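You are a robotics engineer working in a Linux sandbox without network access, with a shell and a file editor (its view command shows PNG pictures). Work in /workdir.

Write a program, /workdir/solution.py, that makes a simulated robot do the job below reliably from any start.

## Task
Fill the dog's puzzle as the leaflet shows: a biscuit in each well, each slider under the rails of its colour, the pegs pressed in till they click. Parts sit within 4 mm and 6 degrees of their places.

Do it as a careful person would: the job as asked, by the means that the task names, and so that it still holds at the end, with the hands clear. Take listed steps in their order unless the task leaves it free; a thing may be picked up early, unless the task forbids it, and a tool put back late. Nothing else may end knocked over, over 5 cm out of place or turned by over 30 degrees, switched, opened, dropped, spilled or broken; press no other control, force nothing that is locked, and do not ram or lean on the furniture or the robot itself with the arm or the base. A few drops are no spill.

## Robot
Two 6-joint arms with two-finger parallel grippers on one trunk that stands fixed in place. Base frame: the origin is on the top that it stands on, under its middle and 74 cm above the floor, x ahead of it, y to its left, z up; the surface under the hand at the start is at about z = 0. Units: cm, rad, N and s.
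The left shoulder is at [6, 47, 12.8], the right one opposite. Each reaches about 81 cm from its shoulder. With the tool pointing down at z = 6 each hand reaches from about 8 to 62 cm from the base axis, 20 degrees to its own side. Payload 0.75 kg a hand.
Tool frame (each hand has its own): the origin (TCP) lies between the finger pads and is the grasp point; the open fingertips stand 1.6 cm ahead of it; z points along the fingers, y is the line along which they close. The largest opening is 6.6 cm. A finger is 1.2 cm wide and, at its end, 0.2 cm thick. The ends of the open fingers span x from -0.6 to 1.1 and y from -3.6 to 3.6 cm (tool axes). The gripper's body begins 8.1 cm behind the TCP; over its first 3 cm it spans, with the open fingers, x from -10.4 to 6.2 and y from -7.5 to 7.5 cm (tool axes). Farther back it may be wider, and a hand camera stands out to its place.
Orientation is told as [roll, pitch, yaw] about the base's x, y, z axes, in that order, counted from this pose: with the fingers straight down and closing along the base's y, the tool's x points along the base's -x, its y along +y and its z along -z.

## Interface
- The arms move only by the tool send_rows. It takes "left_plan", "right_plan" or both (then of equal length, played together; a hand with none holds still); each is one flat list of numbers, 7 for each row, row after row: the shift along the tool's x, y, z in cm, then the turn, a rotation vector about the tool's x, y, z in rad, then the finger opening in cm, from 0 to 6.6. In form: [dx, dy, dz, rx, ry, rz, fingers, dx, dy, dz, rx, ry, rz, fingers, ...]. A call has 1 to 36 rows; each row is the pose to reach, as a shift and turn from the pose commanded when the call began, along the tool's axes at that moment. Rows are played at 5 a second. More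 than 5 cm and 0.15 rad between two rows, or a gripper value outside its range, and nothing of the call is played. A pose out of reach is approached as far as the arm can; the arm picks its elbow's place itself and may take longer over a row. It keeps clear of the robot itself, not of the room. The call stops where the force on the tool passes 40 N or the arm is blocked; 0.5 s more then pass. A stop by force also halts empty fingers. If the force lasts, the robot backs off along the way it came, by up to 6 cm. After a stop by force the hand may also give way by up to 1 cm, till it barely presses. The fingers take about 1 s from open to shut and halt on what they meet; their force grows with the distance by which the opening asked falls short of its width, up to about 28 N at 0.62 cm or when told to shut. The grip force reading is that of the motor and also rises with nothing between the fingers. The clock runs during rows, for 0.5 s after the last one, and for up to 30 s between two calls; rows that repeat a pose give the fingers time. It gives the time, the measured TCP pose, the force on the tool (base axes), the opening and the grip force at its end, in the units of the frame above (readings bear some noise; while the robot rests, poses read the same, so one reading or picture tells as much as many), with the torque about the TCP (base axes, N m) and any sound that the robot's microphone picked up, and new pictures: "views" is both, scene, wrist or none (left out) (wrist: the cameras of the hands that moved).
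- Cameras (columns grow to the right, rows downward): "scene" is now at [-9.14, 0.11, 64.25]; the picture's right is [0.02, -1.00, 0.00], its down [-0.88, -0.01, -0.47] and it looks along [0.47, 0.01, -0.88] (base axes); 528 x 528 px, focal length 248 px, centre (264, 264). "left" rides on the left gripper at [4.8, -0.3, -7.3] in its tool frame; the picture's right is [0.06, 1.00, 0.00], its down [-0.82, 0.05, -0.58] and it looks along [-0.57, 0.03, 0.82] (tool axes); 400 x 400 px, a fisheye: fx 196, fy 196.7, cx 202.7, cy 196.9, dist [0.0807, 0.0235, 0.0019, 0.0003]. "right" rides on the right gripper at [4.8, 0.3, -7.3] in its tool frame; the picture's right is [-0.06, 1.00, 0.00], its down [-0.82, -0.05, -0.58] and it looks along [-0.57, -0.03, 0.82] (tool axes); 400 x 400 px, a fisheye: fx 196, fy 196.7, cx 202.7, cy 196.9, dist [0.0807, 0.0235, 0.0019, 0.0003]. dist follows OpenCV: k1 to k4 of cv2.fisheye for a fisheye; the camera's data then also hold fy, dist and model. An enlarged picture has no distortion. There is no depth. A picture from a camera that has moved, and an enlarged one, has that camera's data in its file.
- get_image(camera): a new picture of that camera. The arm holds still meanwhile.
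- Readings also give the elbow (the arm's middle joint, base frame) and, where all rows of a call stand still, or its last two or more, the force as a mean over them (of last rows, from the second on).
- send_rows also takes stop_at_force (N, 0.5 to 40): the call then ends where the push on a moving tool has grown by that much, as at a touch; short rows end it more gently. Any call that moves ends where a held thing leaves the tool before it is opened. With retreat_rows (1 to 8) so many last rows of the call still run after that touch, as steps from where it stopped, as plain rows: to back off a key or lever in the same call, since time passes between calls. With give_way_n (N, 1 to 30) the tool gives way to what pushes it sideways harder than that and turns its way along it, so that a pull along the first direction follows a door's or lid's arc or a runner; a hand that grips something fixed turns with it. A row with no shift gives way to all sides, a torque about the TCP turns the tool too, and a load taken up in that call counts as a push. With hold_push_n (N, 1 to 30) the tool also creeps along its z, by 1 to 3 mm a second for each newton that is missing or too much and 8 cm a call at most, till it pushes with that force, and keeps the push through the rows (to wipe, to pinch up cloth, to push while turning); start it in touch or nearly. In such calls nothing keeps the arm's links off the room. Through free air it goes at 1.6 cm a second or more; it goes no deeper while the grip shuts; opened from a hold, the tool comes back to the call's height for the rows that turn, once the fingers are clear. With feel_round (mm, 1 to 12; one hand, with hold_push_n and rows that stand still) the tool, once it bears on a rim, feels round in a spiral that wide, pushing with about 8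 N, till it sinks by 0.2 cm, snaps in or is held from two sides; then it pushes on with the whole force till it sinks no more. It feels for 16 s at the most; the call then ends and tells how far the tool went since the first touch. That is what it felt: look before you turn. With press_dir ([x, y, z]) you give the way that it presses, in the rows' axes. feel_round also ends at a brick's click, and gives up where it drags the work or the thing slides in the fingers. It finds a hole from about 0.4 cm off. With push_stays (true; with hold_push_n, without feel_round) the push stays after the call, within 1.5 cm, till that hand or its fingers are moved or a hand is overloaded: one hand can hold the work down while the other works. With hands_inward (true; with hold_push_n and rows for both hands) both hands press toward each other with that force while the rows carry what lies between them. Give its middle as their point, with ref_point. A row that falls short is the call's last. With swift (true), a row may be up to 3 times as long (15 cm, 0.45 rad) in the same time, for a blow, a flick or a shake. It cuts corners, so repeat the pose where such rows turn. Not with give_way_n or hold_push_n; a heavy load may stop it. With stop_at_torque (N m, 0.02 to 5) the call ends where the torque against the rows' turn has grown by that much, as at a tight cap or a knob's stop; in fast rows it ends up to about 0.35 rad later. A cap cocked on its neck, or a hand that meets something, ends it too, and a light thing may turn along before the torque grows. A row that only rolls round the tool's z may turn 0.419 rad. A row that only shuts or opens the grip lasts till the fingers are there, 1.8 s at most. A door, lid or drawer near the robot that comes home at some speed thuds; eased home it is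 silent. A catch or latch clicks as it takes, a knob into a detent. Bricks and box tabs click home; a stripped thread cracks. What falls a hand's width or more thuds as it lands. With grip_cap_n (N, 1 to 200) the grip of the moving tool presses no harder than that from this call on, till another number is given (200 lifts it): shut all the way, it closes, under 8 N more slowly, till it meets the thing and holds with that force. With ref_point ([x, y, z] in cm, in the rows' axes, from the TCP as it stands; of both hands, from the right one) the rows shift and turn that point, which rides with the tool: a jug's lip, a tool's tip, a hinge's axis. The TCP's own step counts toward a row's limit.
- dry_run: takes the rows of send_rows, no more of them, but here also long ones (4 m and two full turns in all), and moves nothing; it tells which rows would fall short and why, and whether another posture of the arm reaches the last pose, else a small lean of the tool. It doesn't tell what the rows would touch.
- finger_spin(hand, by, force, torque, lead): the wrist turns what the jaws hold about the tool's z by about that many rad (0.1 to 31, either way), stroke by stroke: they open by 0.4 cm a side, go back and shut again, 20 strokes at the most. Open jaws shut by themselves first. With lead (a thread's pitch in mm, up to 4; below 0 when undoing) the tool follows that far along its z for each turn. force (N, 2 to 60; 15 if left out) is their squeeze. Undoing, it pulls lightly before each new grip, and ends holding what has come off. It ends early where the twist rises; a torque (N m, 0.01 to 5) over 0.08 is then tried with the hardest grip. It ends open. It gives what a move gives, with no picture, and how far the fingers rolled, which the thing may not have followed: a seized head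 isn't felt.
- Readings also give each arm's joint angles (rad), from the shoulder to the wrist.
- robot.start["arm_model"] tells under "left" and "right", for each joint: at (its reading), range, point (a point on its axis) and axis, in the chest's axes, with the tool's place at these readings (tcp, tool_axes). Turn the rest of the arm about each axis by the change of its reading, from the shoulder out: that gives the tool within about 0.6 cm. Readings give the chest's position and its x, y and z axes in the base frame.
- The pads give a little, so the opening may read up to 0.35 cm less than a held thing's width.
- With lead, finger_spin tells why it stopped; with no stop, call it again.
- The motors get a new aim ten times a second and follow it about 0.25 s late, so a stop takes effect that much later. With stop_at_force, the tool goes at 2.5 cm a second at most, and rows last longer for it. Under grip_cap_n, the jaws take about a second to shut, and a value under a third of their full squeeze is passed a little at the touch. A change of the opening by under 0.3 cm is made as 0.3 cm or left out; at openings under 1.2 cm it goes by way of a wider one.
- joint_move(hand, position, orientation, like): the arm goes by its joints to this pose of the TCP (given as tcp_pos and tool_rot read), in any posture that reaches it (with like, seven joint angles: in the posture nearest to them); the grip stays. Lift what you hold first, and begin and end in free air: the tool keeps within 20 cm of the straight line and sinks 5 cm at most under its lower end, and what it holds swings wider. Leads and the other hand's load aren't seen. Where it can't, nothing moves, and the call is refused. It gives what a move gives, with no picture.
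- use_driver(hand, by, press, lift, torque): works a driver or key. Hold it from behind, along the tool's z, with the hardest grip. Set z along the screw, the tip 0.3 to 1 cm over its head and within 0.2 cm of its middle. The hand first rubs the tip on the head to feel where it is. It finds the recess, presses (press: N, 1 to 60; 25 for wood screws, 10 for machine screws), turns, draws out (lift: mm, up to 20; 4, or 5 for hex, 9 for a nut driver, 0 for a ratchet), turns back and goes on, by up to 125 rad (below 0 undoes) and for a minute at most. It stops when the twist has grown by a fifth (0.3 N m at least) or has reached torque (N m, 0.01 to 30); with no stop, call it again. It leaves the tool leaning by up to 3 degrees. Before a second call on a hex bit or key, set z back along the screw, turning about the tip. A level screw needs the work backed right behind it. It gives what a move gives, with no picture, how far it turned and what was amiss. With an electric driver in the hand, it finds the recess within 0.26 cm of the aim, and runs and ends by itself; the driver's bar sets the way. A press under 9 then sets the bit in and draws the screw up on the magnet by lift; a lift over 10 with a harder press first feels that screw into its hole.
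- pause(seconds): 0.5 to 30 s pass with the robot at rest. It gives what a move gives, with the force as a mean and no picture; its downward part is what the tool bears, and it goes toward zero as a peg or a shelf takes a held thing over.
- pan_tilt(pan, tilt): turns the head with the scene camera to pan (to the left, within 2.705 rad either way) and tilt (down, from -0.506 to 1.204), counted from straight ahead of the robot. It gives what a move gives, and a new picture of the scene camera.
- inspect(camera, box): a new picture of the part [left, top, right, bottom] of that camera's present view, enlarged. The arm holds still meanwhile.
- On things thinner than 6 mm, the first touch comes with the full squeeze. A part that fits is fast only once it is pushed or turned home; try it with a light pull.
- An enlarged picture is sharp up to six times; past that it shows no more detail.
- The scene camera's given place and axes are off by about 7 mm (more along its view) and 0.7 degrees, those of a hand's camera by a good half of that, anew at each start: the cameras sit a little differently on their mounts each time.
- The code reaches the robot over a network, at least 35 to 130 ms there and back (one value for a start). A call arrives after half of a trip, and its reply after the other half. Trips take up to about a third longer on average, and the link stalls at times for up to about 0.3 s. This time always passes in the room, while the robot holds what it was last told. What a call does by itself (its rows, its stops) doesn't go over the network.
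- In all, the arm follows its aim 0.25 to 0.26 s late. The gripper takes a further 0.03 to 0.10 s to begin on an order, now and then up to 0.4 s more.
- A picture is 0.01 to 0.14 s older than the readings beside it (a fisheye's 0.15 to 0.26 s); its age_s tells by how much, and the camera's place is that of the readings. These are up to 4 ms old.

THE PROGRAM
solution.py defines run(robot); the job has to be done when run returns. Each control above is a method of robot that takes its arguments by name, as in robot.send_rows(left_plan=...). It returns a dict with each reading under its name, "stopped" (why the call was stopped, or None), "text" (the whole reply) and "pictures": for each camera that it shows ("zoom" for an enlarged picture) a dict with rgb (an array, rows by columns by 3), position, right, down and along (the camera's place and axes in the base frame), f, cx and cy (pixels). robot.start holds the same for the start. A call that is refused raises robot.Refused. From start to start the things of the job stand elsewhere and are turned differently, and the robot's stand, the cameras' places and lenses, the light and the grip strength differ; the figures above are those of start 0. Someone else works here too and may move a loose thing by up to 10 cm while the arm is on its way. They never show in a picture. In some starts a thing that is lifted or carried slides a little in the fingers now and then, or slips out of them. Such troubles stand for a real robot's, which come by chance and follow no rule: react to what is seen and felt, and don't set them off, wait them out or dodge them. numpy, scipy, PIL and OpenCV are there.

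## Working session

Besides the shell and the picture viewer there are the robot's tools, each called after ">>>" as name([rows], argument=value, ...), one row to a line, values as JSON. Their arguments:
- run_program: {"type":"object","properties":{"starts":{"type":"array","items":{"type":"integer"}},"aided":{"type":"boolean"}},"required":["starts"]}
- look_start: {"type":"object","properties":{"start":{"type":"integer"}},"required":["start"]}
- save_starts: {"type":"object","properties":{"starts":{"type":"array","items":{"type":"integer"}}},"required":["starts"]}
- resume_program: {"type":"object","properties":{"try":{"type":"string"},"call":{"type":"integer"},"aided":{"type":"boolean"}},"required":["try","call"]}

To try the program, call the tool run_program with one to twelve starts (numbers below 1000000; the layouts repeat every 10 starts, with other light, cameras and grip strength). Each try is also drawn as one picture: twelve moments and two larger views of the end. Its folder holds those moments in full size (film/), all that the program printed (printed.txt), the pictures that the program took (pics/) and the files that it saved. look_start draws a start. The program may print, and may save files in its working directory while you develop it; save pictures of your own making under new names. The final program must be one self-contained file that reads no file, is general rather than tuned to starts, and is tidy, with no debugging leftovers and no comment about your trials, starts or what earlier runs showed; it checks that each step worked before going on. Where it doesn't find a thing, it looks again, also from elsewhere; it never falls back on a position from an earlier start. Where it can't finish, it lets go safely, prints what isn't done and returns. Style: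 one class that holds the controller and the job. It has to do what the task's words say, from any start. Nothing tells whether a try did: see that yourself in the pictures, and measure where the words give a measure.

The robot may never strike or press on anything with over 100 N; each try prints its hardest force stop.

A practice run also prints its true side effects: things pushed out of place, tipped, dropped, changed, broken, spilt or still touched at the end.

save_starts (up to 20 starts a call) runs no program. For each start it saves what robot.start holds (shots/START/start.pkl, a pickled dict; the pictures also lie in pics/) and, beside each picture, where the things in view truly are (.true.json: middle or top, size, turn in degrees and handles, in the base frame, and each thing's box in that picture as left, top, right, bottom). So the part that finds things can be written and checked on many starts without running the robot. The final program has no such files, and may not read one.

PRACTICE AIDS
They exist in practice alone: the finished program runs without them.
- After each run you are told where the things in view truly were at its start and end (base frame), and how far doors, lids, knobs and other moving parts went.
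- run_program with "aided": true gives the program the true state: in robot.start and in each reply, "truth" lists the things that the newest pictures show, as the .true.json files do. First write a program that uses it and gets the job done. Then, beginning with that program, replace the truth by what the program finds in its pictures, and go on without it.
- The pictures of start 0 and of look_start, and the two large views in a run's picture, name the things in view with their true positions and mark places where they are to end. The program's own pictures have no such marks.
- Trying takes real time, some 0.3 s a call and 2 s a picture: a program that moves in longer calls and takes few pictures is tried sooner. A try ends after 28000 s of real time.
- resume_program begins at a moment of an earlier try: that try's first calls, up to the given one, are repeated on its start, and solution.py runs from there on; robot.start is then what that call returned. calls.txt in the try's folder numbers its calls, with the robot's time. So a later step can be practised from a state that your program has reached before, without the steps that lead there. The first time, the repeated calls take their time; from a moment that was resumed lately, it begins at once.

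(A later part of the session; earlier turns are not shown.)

```bash
cd /workdir; ls; ls dev runs; wc -l dev/*.py; cat dev/build.sh; cat dev/p1_geom.py dev/p2_shapes.py
```

```text
__pycache__
dev
dev_v1
pics
runs
shots
solution.py
start0
dev:
D.pkl
D1.pkl
ba0.py
base0.py
build.sh
bundle.py
colours.pkl
devrun.py
env0.py
kin0.py
load.py
mont.py
p1_geom.py
p2_shapes.py
p3_vision.py
p3_vision_old.py
p4_arm.py
p5_job.py
prep.py
shapes0.py
views.pkl
viz.py
x1.py
x2.py

runs:
002_start0
003_start0
004_start0
006_start0
007_start14
007_start27
007_start3
007_start9
008_start0
009_start11
009_start12
009_start15
009_start16
009_start18
009_start19
010_start0
    41 dev/ba0.py
    32 dev/base0.py
    11 dev/bundle.py
    92 dev/devrun.py
    30 dev/env0.py
    29 dev/kin0.py
     7 dev/load.py
    13 dev/mont.py
   195 dev/p1_geom.py
   101 dev/p2_shapes.py
   240 dev/p3_vision.py
   187 dev/p3_vision_old.py
    63 dev/p4_arm.py
   694 dev/p5_job.py
    46 dev/prep.py
    61 dev/shapes0.py
    13 dev/viz.py
    51 dev/x1.py
    12 dev/x2.py
  1918 total
#!/bin/bash
cd /workdir
cat dev/p1_geom.py dev/p2_shapes.py dev/p3_vision.py dev/p4_arm.py dev/p5_job.py > solution.py
for f in "$@"; do cat dev/$f.py >> solution.py; done
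python -m py_compile solution.py && wc -l solution.py
"""Fill the dog's puzzle: biscuits into the wells, sliders under their rails, pegs into the holes.

Lengths are in cm, angles in rad, poses are 4 x 4 matrices.
"""
from itertools import product
from types import SimpleNamespace

import cv2
import numpy as np
from scipy.spatial import ConvexHull
from scipy.spatial.transform import Rotation

inv = np.linalg.inv
norm = np.linalg.norm


# ---------------------------------------------------------------- poses

def shift(x=0.0, y=0.0, z=0.0):
    pose = np.eye(4)
    pose[:3, 3] = x, y, z
    return pose


def turn(x=0.0, y=0.0, z=0.0):
    pose = np.eye(4)
    pose[:3, :3] = cv2.Rodrigues(np.array([x, y, z], float))[0]
    return pose


def flat(x, y, z, yaw):
    return shift(x, y, z) @ turn(z=yaw)


def apply(pose, points):
    return np.asarray(points, float) @ pose[:3, :3].T + pose[:3, 3]


def unit(vectors):
    return vectors / np.maximum(norm(vectors, axis=-1, keepdims=True), 1e-9)


def yaw_of(pose):
    return np.arctan2(pose[1, 0] - pose[0, 1], pose[0, 0] + pose[1, 1])


def azimuth(vector):
    return np.arctan2(vector[1], vector[0])


def wrap(angle, period=2 * np.pi):
    return (angle + period / 2) % period - period / 2


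def gap(pose, other):
    """The shift and the rotation vector, in world axes, that lead from other to pose."""
    spin = Rotation.from_matrix(pose[:3, :3] @ other[:3, :3].T).as_rotvec()
    return np.r_[pose[:3, 3] - other[:3, 3], spin]


def nudged(pose, step):
    """The pose shifted by step[:3] and turned about its origin by step[3:], in world axes."""
    moved = turn(*step[3:]) @ pose
    moved[:3, 3] = pose[:3, 3] + step[:3]
    return moved


# ---------------------------------------------------------------- cameras

def camera_pose(picture):
    axes = np.array([picture["right"], picture["down"], picture["along"]], float).T
    pose = shift(*picture["position"])
    pose[:3, :3] = Rotation.from_matrix(axes).as_matrix()
    return pose


def fisheye_radius(angle, dist):
    return angle * np.polyval([*dist[::-1], 1.0], angle ** 2)


def project(picture, points):
    """Array coordinates (column, row) of points given in the camera's axes."""
    f = np.array([picture["f"], picture.get("fy", picture["f"])])
    centre = np.array([picture["cx"], picture["cy"]]) - 0.5
    if "dist" not in picture:
        return points[..., :2] / np.maximum(points[..., 2:], 1e-3) * f + centre
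    off_axis = np.maximum(norm(points[..., :2], axis=-1, keepdims=True), 1e-9)
    angle = np.arctan2(off_axis, points[..., 2:])
    return points[..., :2] / off_axis * fisheye_radius(angle, picture["dist"]) * f + centre


def rays_of(picture, pixels):
    """Unit directions in the camera's axes of array coordinates (column, row)."""
    f = np.array([picture["f"], picture.get("fy", picture["f"])])
    plane = (np.asarray(pixels, float) + 0.5 - [picture["cx"], picture["cy"]]) / f
    radius = norm(plane, axis=-1, keepdims=True)
    if "dist" in picture:
        table = np.linspace(0, 1.6, 400)
        angle = np.interp(radius, fisheye_radius(table, picture["dist"]), table)
    else:
        angle = np.arctan(radius)
    return np.concatenate([unit(plane) * np.sin(angle), np.cos(angle)], axis=-1)


def sample(image, pixels):
    """Bilinear samples of a float32 image at an (n, m, 2) array of coordinates."""
    return cv2.remap(image, pixels.astype(np.float32), None, cv2.INTER_LINEAR,
                     borderMode=cv2.BORDER_REPLICATE)


def in_frame(picture, pixels, margin=3):
    rows, columns = picture["rgb"].shape[:2]
    inside = (pixels >= margin).all(-1) & (pixels < [columns - margin, rows - margin]).all(-1)
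    if "dist" in picture:
        inside &= norm(pixels - [picture["cx"], picture["cy"]], axis=-1) < 1.15 * picture["f"]
    return inside


# ---------------------------------------------------------------- solids

def solid(corners, paint, spacing=0.2):
    """A convex solid: its bounding planes, and points along its edges with the two faces there."""
    corners = np.asarray(corners, float)
    hull = ConvexHull(corners)
    normals = hull.equations[:, :3]
    marks = []
    for face, (triangle, neighbours) in enumerate(zip(hull.simplices, hull.neighbors)):
        for k, other in enumerate(neighbours):
            if other > face and normals[face] @ normals[other] < 1 - 1e-6:
                a, b = corners[np.delete(triangle, k)]
                count = max(1, round(norm(b - a) / spacing))
                marks += [np.r_[a + (b - a) * (i + 0.5) / count, (b - a) / count, normals[face], normals[other]]
                          for i in range(count)]
    middle = (corners.min(0) + corners.max(0)) / 2
    return SimpleNamespace(paint=paint, planes=np.unique(hull.equations.round(6) + 0.0, axis=0), corners=corners,
                           marks=np.array(marks), middle=middle, radius=norm(corners - middle, axis=1).max())


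def block(xs, ys, zs, paint, spacing=0.2):
    return solid([(x, y, z) for x in xs for y in ys for z in zs], paint, spacing)


def lathe(profile, paint, x=0.0, y=0.0, sides=32):
    """A convex solid of revolution about an upright axis; the profile lists (radius, height)."""
    angles = np.arange(sides) * 2 * np.pi / sides
    return solid([(x + r * np.cos(a), y + r * np.sin(a), z) for r, z in profile for a in angles], paint)


def middle_of(shape):
    corners = np.concatenate([body.corners for body in shape])
    return (corners.min(0) + corners.max(0)) / 2


def foot_of(shape, pose):
    """The height of a shape's lowest point in this pose."""
    return min(apply(pose, body.corners)[:, 2].min() for body in shape)


def room_between(one, other):
    """About how far two things are apart; below zero if they overlap."""
    least = np.inf
    for a, b in ((one, other), (other, one)):
        points = apply(inv(b.pose) @ a.pose, np.concatenate([body.marks[:, :3] for body in a.shape]))
        least = min(least, *((points @ body.planes[:, :3].T + body.planes[:, 3]).max(1).min() for body in b.shape))
    return least


def entry_depths(body, eye, directions):
    """How far each ray from the eye runs till it enters a solid (infinite if it misses)."""
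    depths = np.full(len(directions), np.inf)
    to_middle = body.middle - eye
    near = np.flatnonzero((directions @ to_middle) ** 2 > to_middle @ to_middle - body.radius ** 2)
    if len(near):
        slope = directions[near] @ body.planes[:, :3].T
        slope[np.abs(slope) < 1e-9] = 1e-9
        cross = -(body.planes[:, :3] @ eye + body.planes[:, 3]) / slope
        enter = np.where(slope < 0, cross, -np.inf).max(1)
        leave = np.where(slope > 0, cross, np.inf).min(1)
        depths[near] = np.where((enter < leave) & (enter > 0), enter, np.inf)
    return depths


def cast(things, eye, directions):
    """For rays from the eye: depth of the first hit, index of the thing and of the paint (-1 if none)."""
    depth = np.full(len(directions), np.inf)
    owner = np.full(len(directions), -1)
    paint = np.full(len(directions), -1)
    for index, thing in enumerate(things):
        local_eye = apply(inv(thing.pose), eye)
        local = directions @ thing.pose[:3, :3]
        for body in thing.shape:
            hit = entry_depths(body, local_eye, local)
            closer = hit < depth
            depth[closer], owner[closer], paint[closer] = hit[closer], index, body.paint
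    return depth, owner, paint


# ---------------------------------------------------------------- the things of the job

RED, YELLOW, BLUE, GREEN, WOOD, TRAY, BAKE, WHITE, BLACK, TABLE = range(10)
COLOURS = {RED: "red", YELLOW: "yellow", BLUE: "blue", GREEN: "green"}
TABLE_COLOUR = (148, 117, 75)
PAINTS = {  # the spread of each paint's tint, and its colours from deep shade to full light
    RED: (0.20, [(46, 3, 2), (79, 6, 4), (117, 13, 8), (157, 25, 18), (190, 55, 45)]),
    YELLOW: (0.16, [(56, 35, 2), (106, 71, 6), (149, 106, 13), (181, 137, 25), (235, 190, 55)]),
    BLUE: (0.22, [(2, 7, 29), (6, 18, 52), (13, 35, 85), (27, 56, 118), (60, 95, 175)]),
    GREEN: (0.22, [(5, 26, 4), (12, 47, 10), (22, 74, 20), (40, 105, 38), (75, 145, 70)]),
    WOOD: (0.10, [(22, 8, 3), (55, 25, 8), (94, 51, 20), (118, 69, 32), (165, 110, 70)]),
    TRAY: (0.08, [(18, 20, 19), (33, 37, 37), (49, 54, 56), (75, 82, 86)]),
    BAKE: (0.07, [(55, 34, 9), (77, 49, 16), (135, 95, 45), (184, 139, 72), (245, 198, 115)]),
    WHITE: (0.08, [(70, 63, 52), (146, 133, 112), (204, 193, 174), (255, 250, 240)]),
    BLACK: (0.10, [(0, 0, 0), (7, 5, 4), (11, 9, 7), (25, 22, 18)]),
    TABLE: (0.07, [(70, 50, 26), (99, 73, 40), (145, 112, 68), (177, 144, 96), (220, 182, 130)]),
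}

# The puzzle's frame has y along its two channels. Each half of a channel is a bay with a well, rails and a hole.
BAYS = [(1, 1), (-1, 1), (1, -1), (-1, -1)]
HALF_BOARD = np.array([8.5, 13.5])
CHANNEL_X, WELL_Y, HOLE_Y, ENTRY_Y = 4.0, 3.6, 7.72, 10.0
TRAY_TOP, WELL_FLOOR, HOLE_FLOOR, CHANNEL_FLOOR, RIDGE_TOP, RAIL_TOP = 0.9, 0.7, 0.7, 2.4, 3.06, 3.5


def board_shape(paints):
    """The puzzle with rails of these paints, bay by bay; wells and holes are drawn as dark patches."""
    (half_x, half_y), patch = HALF_BOARD, (CHANNEL_FLOOR, CHANNEL_FLOOR + 0.01)
    base, ridge = (0, CHANNEL_FLOOR), (CHANNEL_FLOOR - 0.01, RIDGE_TOP)
    shape = [block((-7, 7), (-0.6, 0.6), ridge, WOOD, 0.4)]
    shape += [block((-half_x, half_x), ys, base, WOOD, 0.4) for ys in ((-half_y, -6), (-1.2, 1.2), (6, half_y))]
    shape += [block(xs, (-6, 6), base, WOOD, 0.4) for xs in ((-half_x, -5.44), (-2.56, 2.56), (5.44, half_x))]
    shape += [block(xs, (-half_y, half_y), ridge, WOOD, 0.4) for xs in ((-half_x, -6.4), (-1.6, 1.6), (6.4, half_x))]
    for (side, end), paint in zip(BAYS, paints):
        x = side * CHANNEL_X
        shape += [block((x + k * 1.85, x + k * 3.15), (end * 0.6, end * 6.3), (3.08, RAIL_TOP), paint) for k in (1, -1)]
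        shape.append(block((x - 1.44, x + 1.44), (end * 1.2, end * 6.0), patch, BLACK))
        shape.append(lathe([(0.96, z) for z in patch], BLACK, x, end * HOLE_Y))
    return shape


def slider_shape(paint):
    plate = [(i * x, j * y, z) for x, y in ((2.98, 2.04), (2.73, 2.29)) for i in (1, -1) for j in (1, -1) for z in (0, 0.58)]
    return [solid(plate, paint), lathe([(1.1, 0.58), (1.1, 2.68), (0.78, 3.0)], paint)]


def biscuit_shape():
    waist = [(x, j * y, z) for x in (-1.55, 1.55) for j in (1, -1)
             for y, z in ((0.43, 0.05), (0.58, 0.15), (0.58, 1.09), (0.43, 1.24))]
    return [solid(waist, BAKE)] + [lathe([(0.54, 0), (0.54, 1.2), (0.46, 1.28)], BAKE, x, y, 20)
                                   for x in (-1.555, 1.555) for y in (-0.475, 0.475)]


def peg_shape():
    return [lathe([(0.75, 0), (0.9, 0.15), (0.9, 3.46)], WHITE),
            lathe([(1.22, 3.46), (1.35, 3.62), (1.35, 4.8), (0.93, 5.22)], WHITE)]


def jaw_shapes(opening, sections, paint, spacing):
    """A solid on each jaw, through cross sections (z, least x, greatest x, inner y, outer y) in the tool frame."""
    return [solid([(x, side * (opening / 2 + y), z) for z, *bounds in sections for x in bounds[:2] for y in bounds[2:]],
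                  paint, spacing) for side in (1, -1)]


def finger_shape(opening):
    return jaw_shapes(opening, [(1.6, -0.16, 0.85, -0.015, 0.145), (-3.8, -2.1, 1.92, 0.535, 2.565)], BLACK, 0.2)


def palm_shape(opening):
    sections = [(-3.6, -2.5, 2.2, 0.45, 2.6), (-4.6, -3, 3, 0.5, 2.9), (-5.8, -3, 3.1, 0.5, 3), (-8.1, -2.2, 2.2, 0.6, 3)]
    return jaw_shapes(opening, sections, BLACK, 5) + [block((-3, 2.6), (-7.5, 7.5), (-11, -7.7), BLACK, 5)]


def thing(shape, pose, **facts):
    return SimpleNamespace(shape=shape, pose=pose, **facts)


def centre_of(part):
    return apply(part.pose, middle_of(part.shape))


def is_toppled(part):
    return part.pose[2, 2] < 0.7


def yaws(attitude, span, count):
    return [turn(z=span * k / count) @ attitude for k in range(count)]


SHAPES = {BAKE: biscuit_shape(), WHITE: peg_shape(), **{paint: slider_shape(paint) for paint in COLOURS}}
SOCKET = [lathe([(1.8, 0), (1.8, 1.2)], TRAY)]
HAND_BODY = block((-10.4, 6.2), (-7.5, 7.5), (-11.1, -8.1), BLACK, 1)
KINDS = {BAKE: "biscuit", **dict.fromkeys(COLOURS, "slider"), WHITE: "peg"}
PLACES = {"biscuit": (WELL_Y, WELL_FLOOR), "slider": (WELL_Y, CHANNEL_FLOOR), "peg": (HOLE_Y, HOLE_FLOOR)}
ATTITUDES = {  # the ways in which a part can rest, upright first
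    "biscuit": [yaws(np.eye(4), np.pi, 18), yaws(turn(x=np.pi / 2), np.pi, 18)],
    "slider": [yaws(np.eye(4), np.pi, 18), yaws(turn(x=2.09), 2 * np.pi, 24), yaws(turn(y=2.3), 2 * np.pi, 24)],
    "peg": [[np.eye(4)], yaws(turn(y=1.44), 2 * np.pi, 24)],
}
```

```bash
cd /workdir; cat dev/p3_vision.py dev/p4_arm.py
```

```text
# ---------------------------------------------------------------- colours

def paint_table():
    """For each of 64^3 colours, how likely it is to show each paint in some light or shade."""
    levels = np.arange(64, dtype=np.float32) * 4 + 2
    logs = np.log(np.stack(np.meshgrid(levels, levels, levels, indexing="ij"), -1) + 10)
    light = logs.mean(-1)
    tint = logs - light[..., None]
    table = np.zeros((64, 64, 64, len(PAINTS)), np.float32)
    for paint, (spread, shades) in PAINTS.items():
        known = np.log(np.array(shades) + 10.0)
        known_light = known.mean(1)
        due = np.stack([np.interp(light, known_light, channel - known_light) for channel in known.T], -1)
        beyond = light - np.clip(light, known_light[0], known_light[-1])
        distance = ((tint - due) ** 2).sum(-1) / spread ** 2 + beyond ** 2 / 0.02
        table[..., paint] = 1 / (1 + distance / 4) ** 3
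    return table / (table.sum(-1, keepdims=True) + 0.02)


PAINT_TABLE = paint_table()


def develop(picture, gains):
    """Adds to a picture its balanced colours and, for each paint, a map of its likelihood."""
    colours = cv2.GaussianBlur(picture["rgb"].astype(np.float32), (0, 0), 0.6) * np.float32(gains)
    index = np.minimum(colours / 4, 63).astype(int)
    maps = np.ascontiguousarray(PAINT_TABLE[index[..., 0], index[..., 1], index[..., 2]].transpose(2, 0, 1))
    maps[BLACK] = -0.9 * np.log(colours.mean(-1) + 10)
    return dict(picture, colours=colours, maps=maps)


def table_gains(picture):
    """Colour gains that give the table, the commonest warm surface in view, its usual colour."""
    pixels = picture["rgb"][::3, ::3].reshape(-1, 3).astype(float) + 4
    red, blue = np.log(pixels[:, 0] / pixels[:, 1]), np.log(pixels[:, 2] / pixels[:, 1])
    warm = (np.abs(red - 0.24) < 0.18) & (np.abs(blue + 0.48) < 0.22) & (pixels[:, 1] > 50)
    if warm.sum() < 200:
        return np.ones(3)
    return np.array(TABLE_COLOUR) / (np.median(pixels[warm], axis=0) - 4)


def pixel_grid(picture, stride):
    rows, columns = picture["rgb"].shape[:2]
    pixels = np.stack(np.meshgrid(np.arange(0, columns, stride), np.arange(0, rows, stride)), -1).reshape(-1, 2)
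    return pixels[in_frame(picture, pixels)]


def render(picture, camera, things, stride):
    """A grid of pixels with their rays (world axes) and the depth, thing and paint that each should show."""
    pixels = pixel_grid(picture, stride)
    rays = rays_of(picture, pixels) @ camera[:3, :3].T
    return (pixels, rays, *cast(things, camera[:3, 3], rays))


# ---------------------------------------------------------------- fitting shapes to pictures

def outline(picture, camera, movers, others):
    """The visible points on the silhouettes of the movers, with what the fit needs to know of each."""
    eye = camera[:3, 3]
    found = []
    for index, thing in enumerate(movers):
        local_eye = apply(inv(thing.pose), eye)
        for body in thing.shape:
            point, step, first, second = np.split(body.marks, 4, axis=1)
            view = local_eye - point
            rim = (view * first).sum(1) * (view * second).sum(1) < 0
            outward = unit(np.cross(step, view))
            outward *= np.sign((outward * (first + second)).sum(1, keepdims=True))
            labels = np.tile([index, body.paint], (len(point), 1))
            found.append(np.c_[labels, point, apply(thing.pose, point), step @ thing.pose[:3, :3].T,
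                               outward @ thing.pose[:3, :3].T][rim])
    found = np.concatenate(found)
    to_camera = inv(camera)
    found = found[in_frame(picture, project(picture, apply(to_camera, found[:, 5:8])), 5)]
    owner, paint = found[:, 0].astype(int), found[:, 1].astype(int)
    local, world, step, outward = np.split(found[:, 2:], 4, axis=1)
    distance = norm(world - eye, axis=1)
    margin = (2.0 * distance / picture["f"])[:, None] * outward
    depth, _, behind = cast(movers + others, eye, unit(np.r_[world + margin, world - margin] - eye))
    count = len(world)
    clear = (depth[:count] > distance - 0.1) & (behind[:count] != paint) & (behind[count:] == paint)
    pixel = project(picture, apply(to_camera, world))
    along = project(picture, apply(to_camera, world + step)) - pixel
    normal = unit(along[:, ::-1] * [1, -1])
    normal *= np.sign((normal * (project(picture, apply(to_camera, world + margin)) - pixel)).sum(1, keepdims=True))
    weight = np.clip(norm(along, axis=1) / 5, 0.05, 1.0)
    return SimpleNamespace(owner=owner[clear], paint=paint[clear], local=local[clear], pixel=pixel[clear],
                           normal=normal[clear], weight=weight[clear])


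def find_edges(picture, rim, reach):
    """Along each outline point's normal: where its paint ends, and how plain that edge is (0 to 1)."""
    offsets = np.arange(-reach - 3, reach + 3.1, 0.5)
    spots = rim.pixel[:, None] + offsets[:, None] * rim.normal[:, None]
    colours = sample(picture["colours"], spots)
    like = np.zeros(spots.shape[:2], np.float32)
    for paint in np.unique(rim.paint):
        like[rim.paint == paint] = sample(picture["maps"][paint], spots[rim.paint == paint])
    count = len(offsets) - 12
    inside = sum(like[:, k:k + count] for k in (0, 1, 2, 3)) / 4
    outside = sum(like[:, k:k + count] for k in (9, 10, 11, 12)) / 4
    slope = norm(colours[:, 7:7 + count] - colours[:, 5:5 + count], axis=2)
    plain = np.clip(inside - outside, 0, 1) * np.minimum(slope / 8, 1)
    middle = offsets[6:6 + count]
    peak = np.zeros_like(slope, bool)
    peak[:, 1:-1] = (slope[:, 1:-1] >= slope[:, :-2]) & (slope[:, 1:-1] > slope[:, 2:])
    score = peak * plain * np.sqrt(slope) / (1 + (middle / reach) ** 2)
    best = np.clip(score.argmax(1), 1, count - 2)
    row = np.arange(len(best))
    before, top, after = (slope[row, best + k] for k in (-1, 0, 1))
    fine = np.clip(0.25 * (after - before) / np.maximum(2 * top - before - after, 1e-3), -0.5, 0.5)
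    return rim.pixel + (middle[best] + fine)[:, None] * rim.normal, (plain * peak)[row, best]


def riding(camera, riders):
    return [thing(rider.shape, camera @ rider.pose) for rider in riders]


def fit(picture, camera, camera_slack, things, slacks, riders=(), reaches=(8, 4, 2.5)):
    """Moves the camera and the things till their outlines lie on the edges in the picture.

    A slack gives, as a spread for each of three shifts and three turns in world axes, how far a pose may be
    from its first guess. Riders, posed in the camera's axes, only hide what is behind them.
    Returns the poses, how much of each outline should show, and the share of that which was found.
    """
    guesses = [camera] + [item.pose for item in things]
    slack = np.concatenate([camera_slack, *slacks]).astype(float)
    free = slack > 0
    steps = np.zeros((len(guesses), 6))
    poses = list(guesses)
    expected = matched = np.zeros(len(things))
    for reach in reaches:
        movers = [thing(item.shape, pose) for item, pose in zip(things, poses[1:])]
        rim = outline(picture, poses[0], movers, riding(poses[0], riders))
        if not len(rim.pixel):
            break
        edges, plain = find_edges(picture, rim, reach)
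        trust = np.clip((plain - 0.1) / 0.3, 0, 1) * rim.weight
        for tolerance in np.geomspace(reach, max(0.6, reach / 5), 4):
            own = np.array(poses[1:])[rim.owner]
            world = np.einsum("nij,nj->ni", own[:, :3, :3], rim.local) + own[:, :3, 3]
            probes = world[:, None] + np.r_[np.zeros((1, 3)), 0.01 * np.eye(3)]
            across = ((project(picture, apply(inv(poses[0]), probes)) - edges[:, None]) * rim.normal[:, None]).sum(2)
            miss, slope = across[:, 0], (across[:, 1:] - across[:, :1]) / 0.01
            rows = np.zeros((len(world), len(poses), 6))
            rows[:, 0] = -np.c_[slope, np.cross(world - poses[0][:3, 3], slope)]
            rows[np.arange(len(world)), rim.owner + 1] = np.c_[slope, np.cross(world - own[:, :3, 3], slope)]
            rows = rows.reshape(len(world), -1)[:, free]
            weights = trust / (1 + (miss / tolerance) ** 2) ** 2
            matrix = rows.T @ (rows * weights[:, None]) + np.diag(1 / slack[free] ** 2)
            pull = rows.T @ (weights * miss) + steps.ravel()[free] / slack[free] ** 2
            steps.ravel()[free] -= np.linalg.solve(matrix, pull)
            poses = [nudged(guess, step) for guess, step in zip(guesses, steps)]
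        expected = np.bincount(rim.owner, rim.weight, len(things))
        matched = np.bincount(rim.owner, trust * (np.abs(miss) < 1.5), len(things))
    return SimpleNamespace(camera=poses[0], poses=poses[1:], expected=expected, share=matched / (expected + 1))


def aim(picture, camera, things, riders, span):
    """Turns the camera, by up to span about each axis, till the things' paints fall on their colours."""
    _, rays, _, owner, paint = render(picture, camera, things + riding(camera, riders), 7)
    useful = (owner >= 0) & (owner < len(things)) & (paint != BLACK)
    rays, paint = rays[useful] @ camera[:3, :3], paint[useful]
    if len(paint) < 20:
        return camera
    weights = 1 / np.sqrt(np.bincount(paint)[paint] + 20.0)
    soft = np.array([cv2.blur(layer, (5, 5)) for layer in picture["maps"]])
    size = np.array(soft.shape[:0:-1]) - 1

    def score(angles):
        column, row = np.clip(project(picture, rays @ turn(*angles)[:3, :3]), 0, size).round().astype(int).T
        return soft[paint, row, column] @ weights

    best = np.zeros(3)
    for stride, count, rolls in ((0.025, int(span / 0.025), (0,)), (0.012, 1, (-3, -1.5, 0, 1.5, 3)), (0.006, 1, (-2, 0, 2))):
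        grid = range(-count, count + 1)
        best = max((best + stride * np.array([a, b, c]) for a in grid for b in grid for c in rolls), key=score)
    return camera @ turn(*best)


# ---------------------------------------------------------------- searching the scene picture

def ground_point(picture, camera, pixel, height):
    ray = camera[:3, :3] @ rays_of(picture, pixel)
    return camera[:3, 3] + ray * (height - camera[2, 3]) / ray[2]


def slid(pose, camera, rise):
    """The pose moved along the camera's line of sight, till it is higher by the rise."""
    sight = pose[:3, 3] - camera[:3, 3]
    return shift(*(sight * rise / sight[2])) @ pose


def patches(like, least):
    """The convex outlines of a map's regions of at least so many pixels."""
    mask = cv2.morphologyEx(np.uint8(cv2.blur(like, (5, 5)) > 0.5), cv2.MORPH_OPEN, np.ones((5, 5)))
    regions = cv2.findContours(mask, cv2.RETR_EXTERNAL, cv2.CHAIN_APPROX_SIMPLE)[0]
    return [cv2.convexHull(region) for region in regions if cv2.contourArea(region) > least]


def silhouette(picture, camera, item, corner, side):
    """A square mask, from this corner of the picture on, of the pixels that the thing covers."""
    mask = np.zeros((side, side), np.uint8)
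    for body in item.shape:
        pixels = project(picture, apply(inv(camera) @ item.pose, body.corners)) - corner
        cv2.fillConvexPoly(mask, cv2.convexHull(np.int32(pixels * 16)), 1, shift=4)
    return mask


def peaks(like, width, least):
    """The pixels at which a map, blurred over this width, peaks above the least value; the highest first."""
    soft = cv2.blur(cv2.blur(like, (width, width)), (width, width))
    rows, columns = np.nonzero((soft > least) & (soft >= cv2.dilate(soft, np.ones((width, width)))))
    return np.c_[columns, rows][np.argsort(-soft[rows, columns])]


def best_match(picture, camera, like, pixel, shape, attitudes, level):
    """The pose, in one of the attitudes on a top at this level, in which a shape stands out best near a pixel.

    Returns how well it stands out in the map (0 to 1), and that pose.
    """
    middle = middle_of(shape)
    scale = picture["f"] / (ground_point(picture, camera, pixel, level) - camera[:3, 3]).dot(camera[:3, 2])
    radius = 1.3 * scale * max(norm(body.corners - middle, axis=1).max() for body in shape)
    half, play = int(radius) + 6, int(radius / 3)
    window = cv2.getRectSubPix(like, (2 * (half + play) + 1,) * 2, tuple(map(float, pixel)))
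    best = (-1.0, None)
    for attitude in attitudes:
        centre = apply(attitude, middle)
        height = level + centre[2] - foot_of(shape, attitude)
        pose = shift(*(ground_point(picture, camera, pixel, height) - centre)) @ attitude
        mask = silhouette(picture, camera, thing(shape, pose), pixel - half, 2 * half + 1)
        ring = cv2.dilate(mask, np.ones((9, 9))) - mask
        response = cv2.matchTemplate(window, np.float32(mask / mask.sum() - ring / ring.sum()), cv2.TM_CCORR)
        _, score, _, offset = cv2.minMaxLoc(response)
        if score > best[0]:
            best = score, shift(*(ground_point(picture, camera, pixel + offset - play, height) - centre)) @ attitude
    return best


# ---------------------------------------------------------------- kinematics

JOINTS = [0, 1, 3, 4, 5, 6]
FINGERS_DOWN = turn(y=np.pi)


def hand_pose(place, yaw, tilt=0.0):
    """A tool pose with the fingers down, leaning away from the hand's camera by the tilt."""
    return flat(*place, yaw) @ turn(y=-tilt) @ FINGERS_DOWN


def chain_of(start, side):
    model = start["arm_model"][side]
    chest = np.array(start["chest position"])
    tool = shift(*(chest + model["tcp"]))
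    tool[:3, :3] = Rotation.from_matrix(np.array(model["tool_axes"]).T).as_matrix()
    return SimpleNamespace(angles=np.array(model["at"])[JOINTS], limits=np.array(model["range"])[JOINTS], tool=tool,
                           points=np.array(model["point"])[JOINTS] + chest, axes=unit(np.array(model["axis"])[JOINTS]))


def forward(chain, angles):
    """The tool's pose at these joint angles, and how it shifts and turns with each of them."""
    link = np.eye(4)
    points, axes = np.zeros((2, 6, 3))
    for k, (point, axis, change) in enumerate(zip(chain.points, chain.axes, angles - chain.angles)):
        points[k], axes[k] = apply(link, point), link[:3, :3] @ axis
        link = link @ shift(*point) @ turn(*(axis * change)) @ shift(*-point)
    pose = link @ chain.tool
    return pose, np.c_[np.cross(axes, pose[:3, 3] - points), axes].T


def inverse(chain, pose, angles):
    """The joint angles, near the given ones, that bring the tool to the pose; None if there are none."""
    for _ in range(40):
        here, jacobian = forward(chain, angles)
        step = np.linalg.lstsq(jacobian, gap(pose, here), rcond=None)[0]
        angles = angles + step * min(1.0, 0.3 / max(np.abs(step).max(), 1e-9))
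        if np.abs(step).max() < 1e-4:
            return angles
    return None


def between(start, end, longest, widest):
    """Evenly spaced poses after start up to end, no farther apart than the given shift and turn."""
    change = gap(end, start)
    count = max(1, int(np.ceil(max(norm(change[:3]) / longest, norm(change[3:]) / widest))))
    return [nudged(start, change * k / count) for k in range(1, count + 1)]


def error_terms(chain, angles):
    """How the usual flaws of an arm (joint zeros, sag, its stand) each move the tool off its reading."""
    pose, jacobian = forward(chain, angles)
    sag = jacobian[:, 1:5] * jacobian[2, 1:5] / 50
    stand = np.r_[np.cross(np.eye(3), pose[:3, 3] - chain.points[0]).T, np.eye(3)]
    return np.c_[0.035 * jacobian, 0.02 * sag, np.eye(6, 3), 0.012 * stand]


def lag_scale(chain, angles):
    """The joints' friction here against its usual value; the shoulder's grows with the arm's reach."""
    reach = abs(forward(chain, angles)[1][2, 1])
    return np.array([1, (reach + 10) / 45, 1, 1, 1, 1])
```

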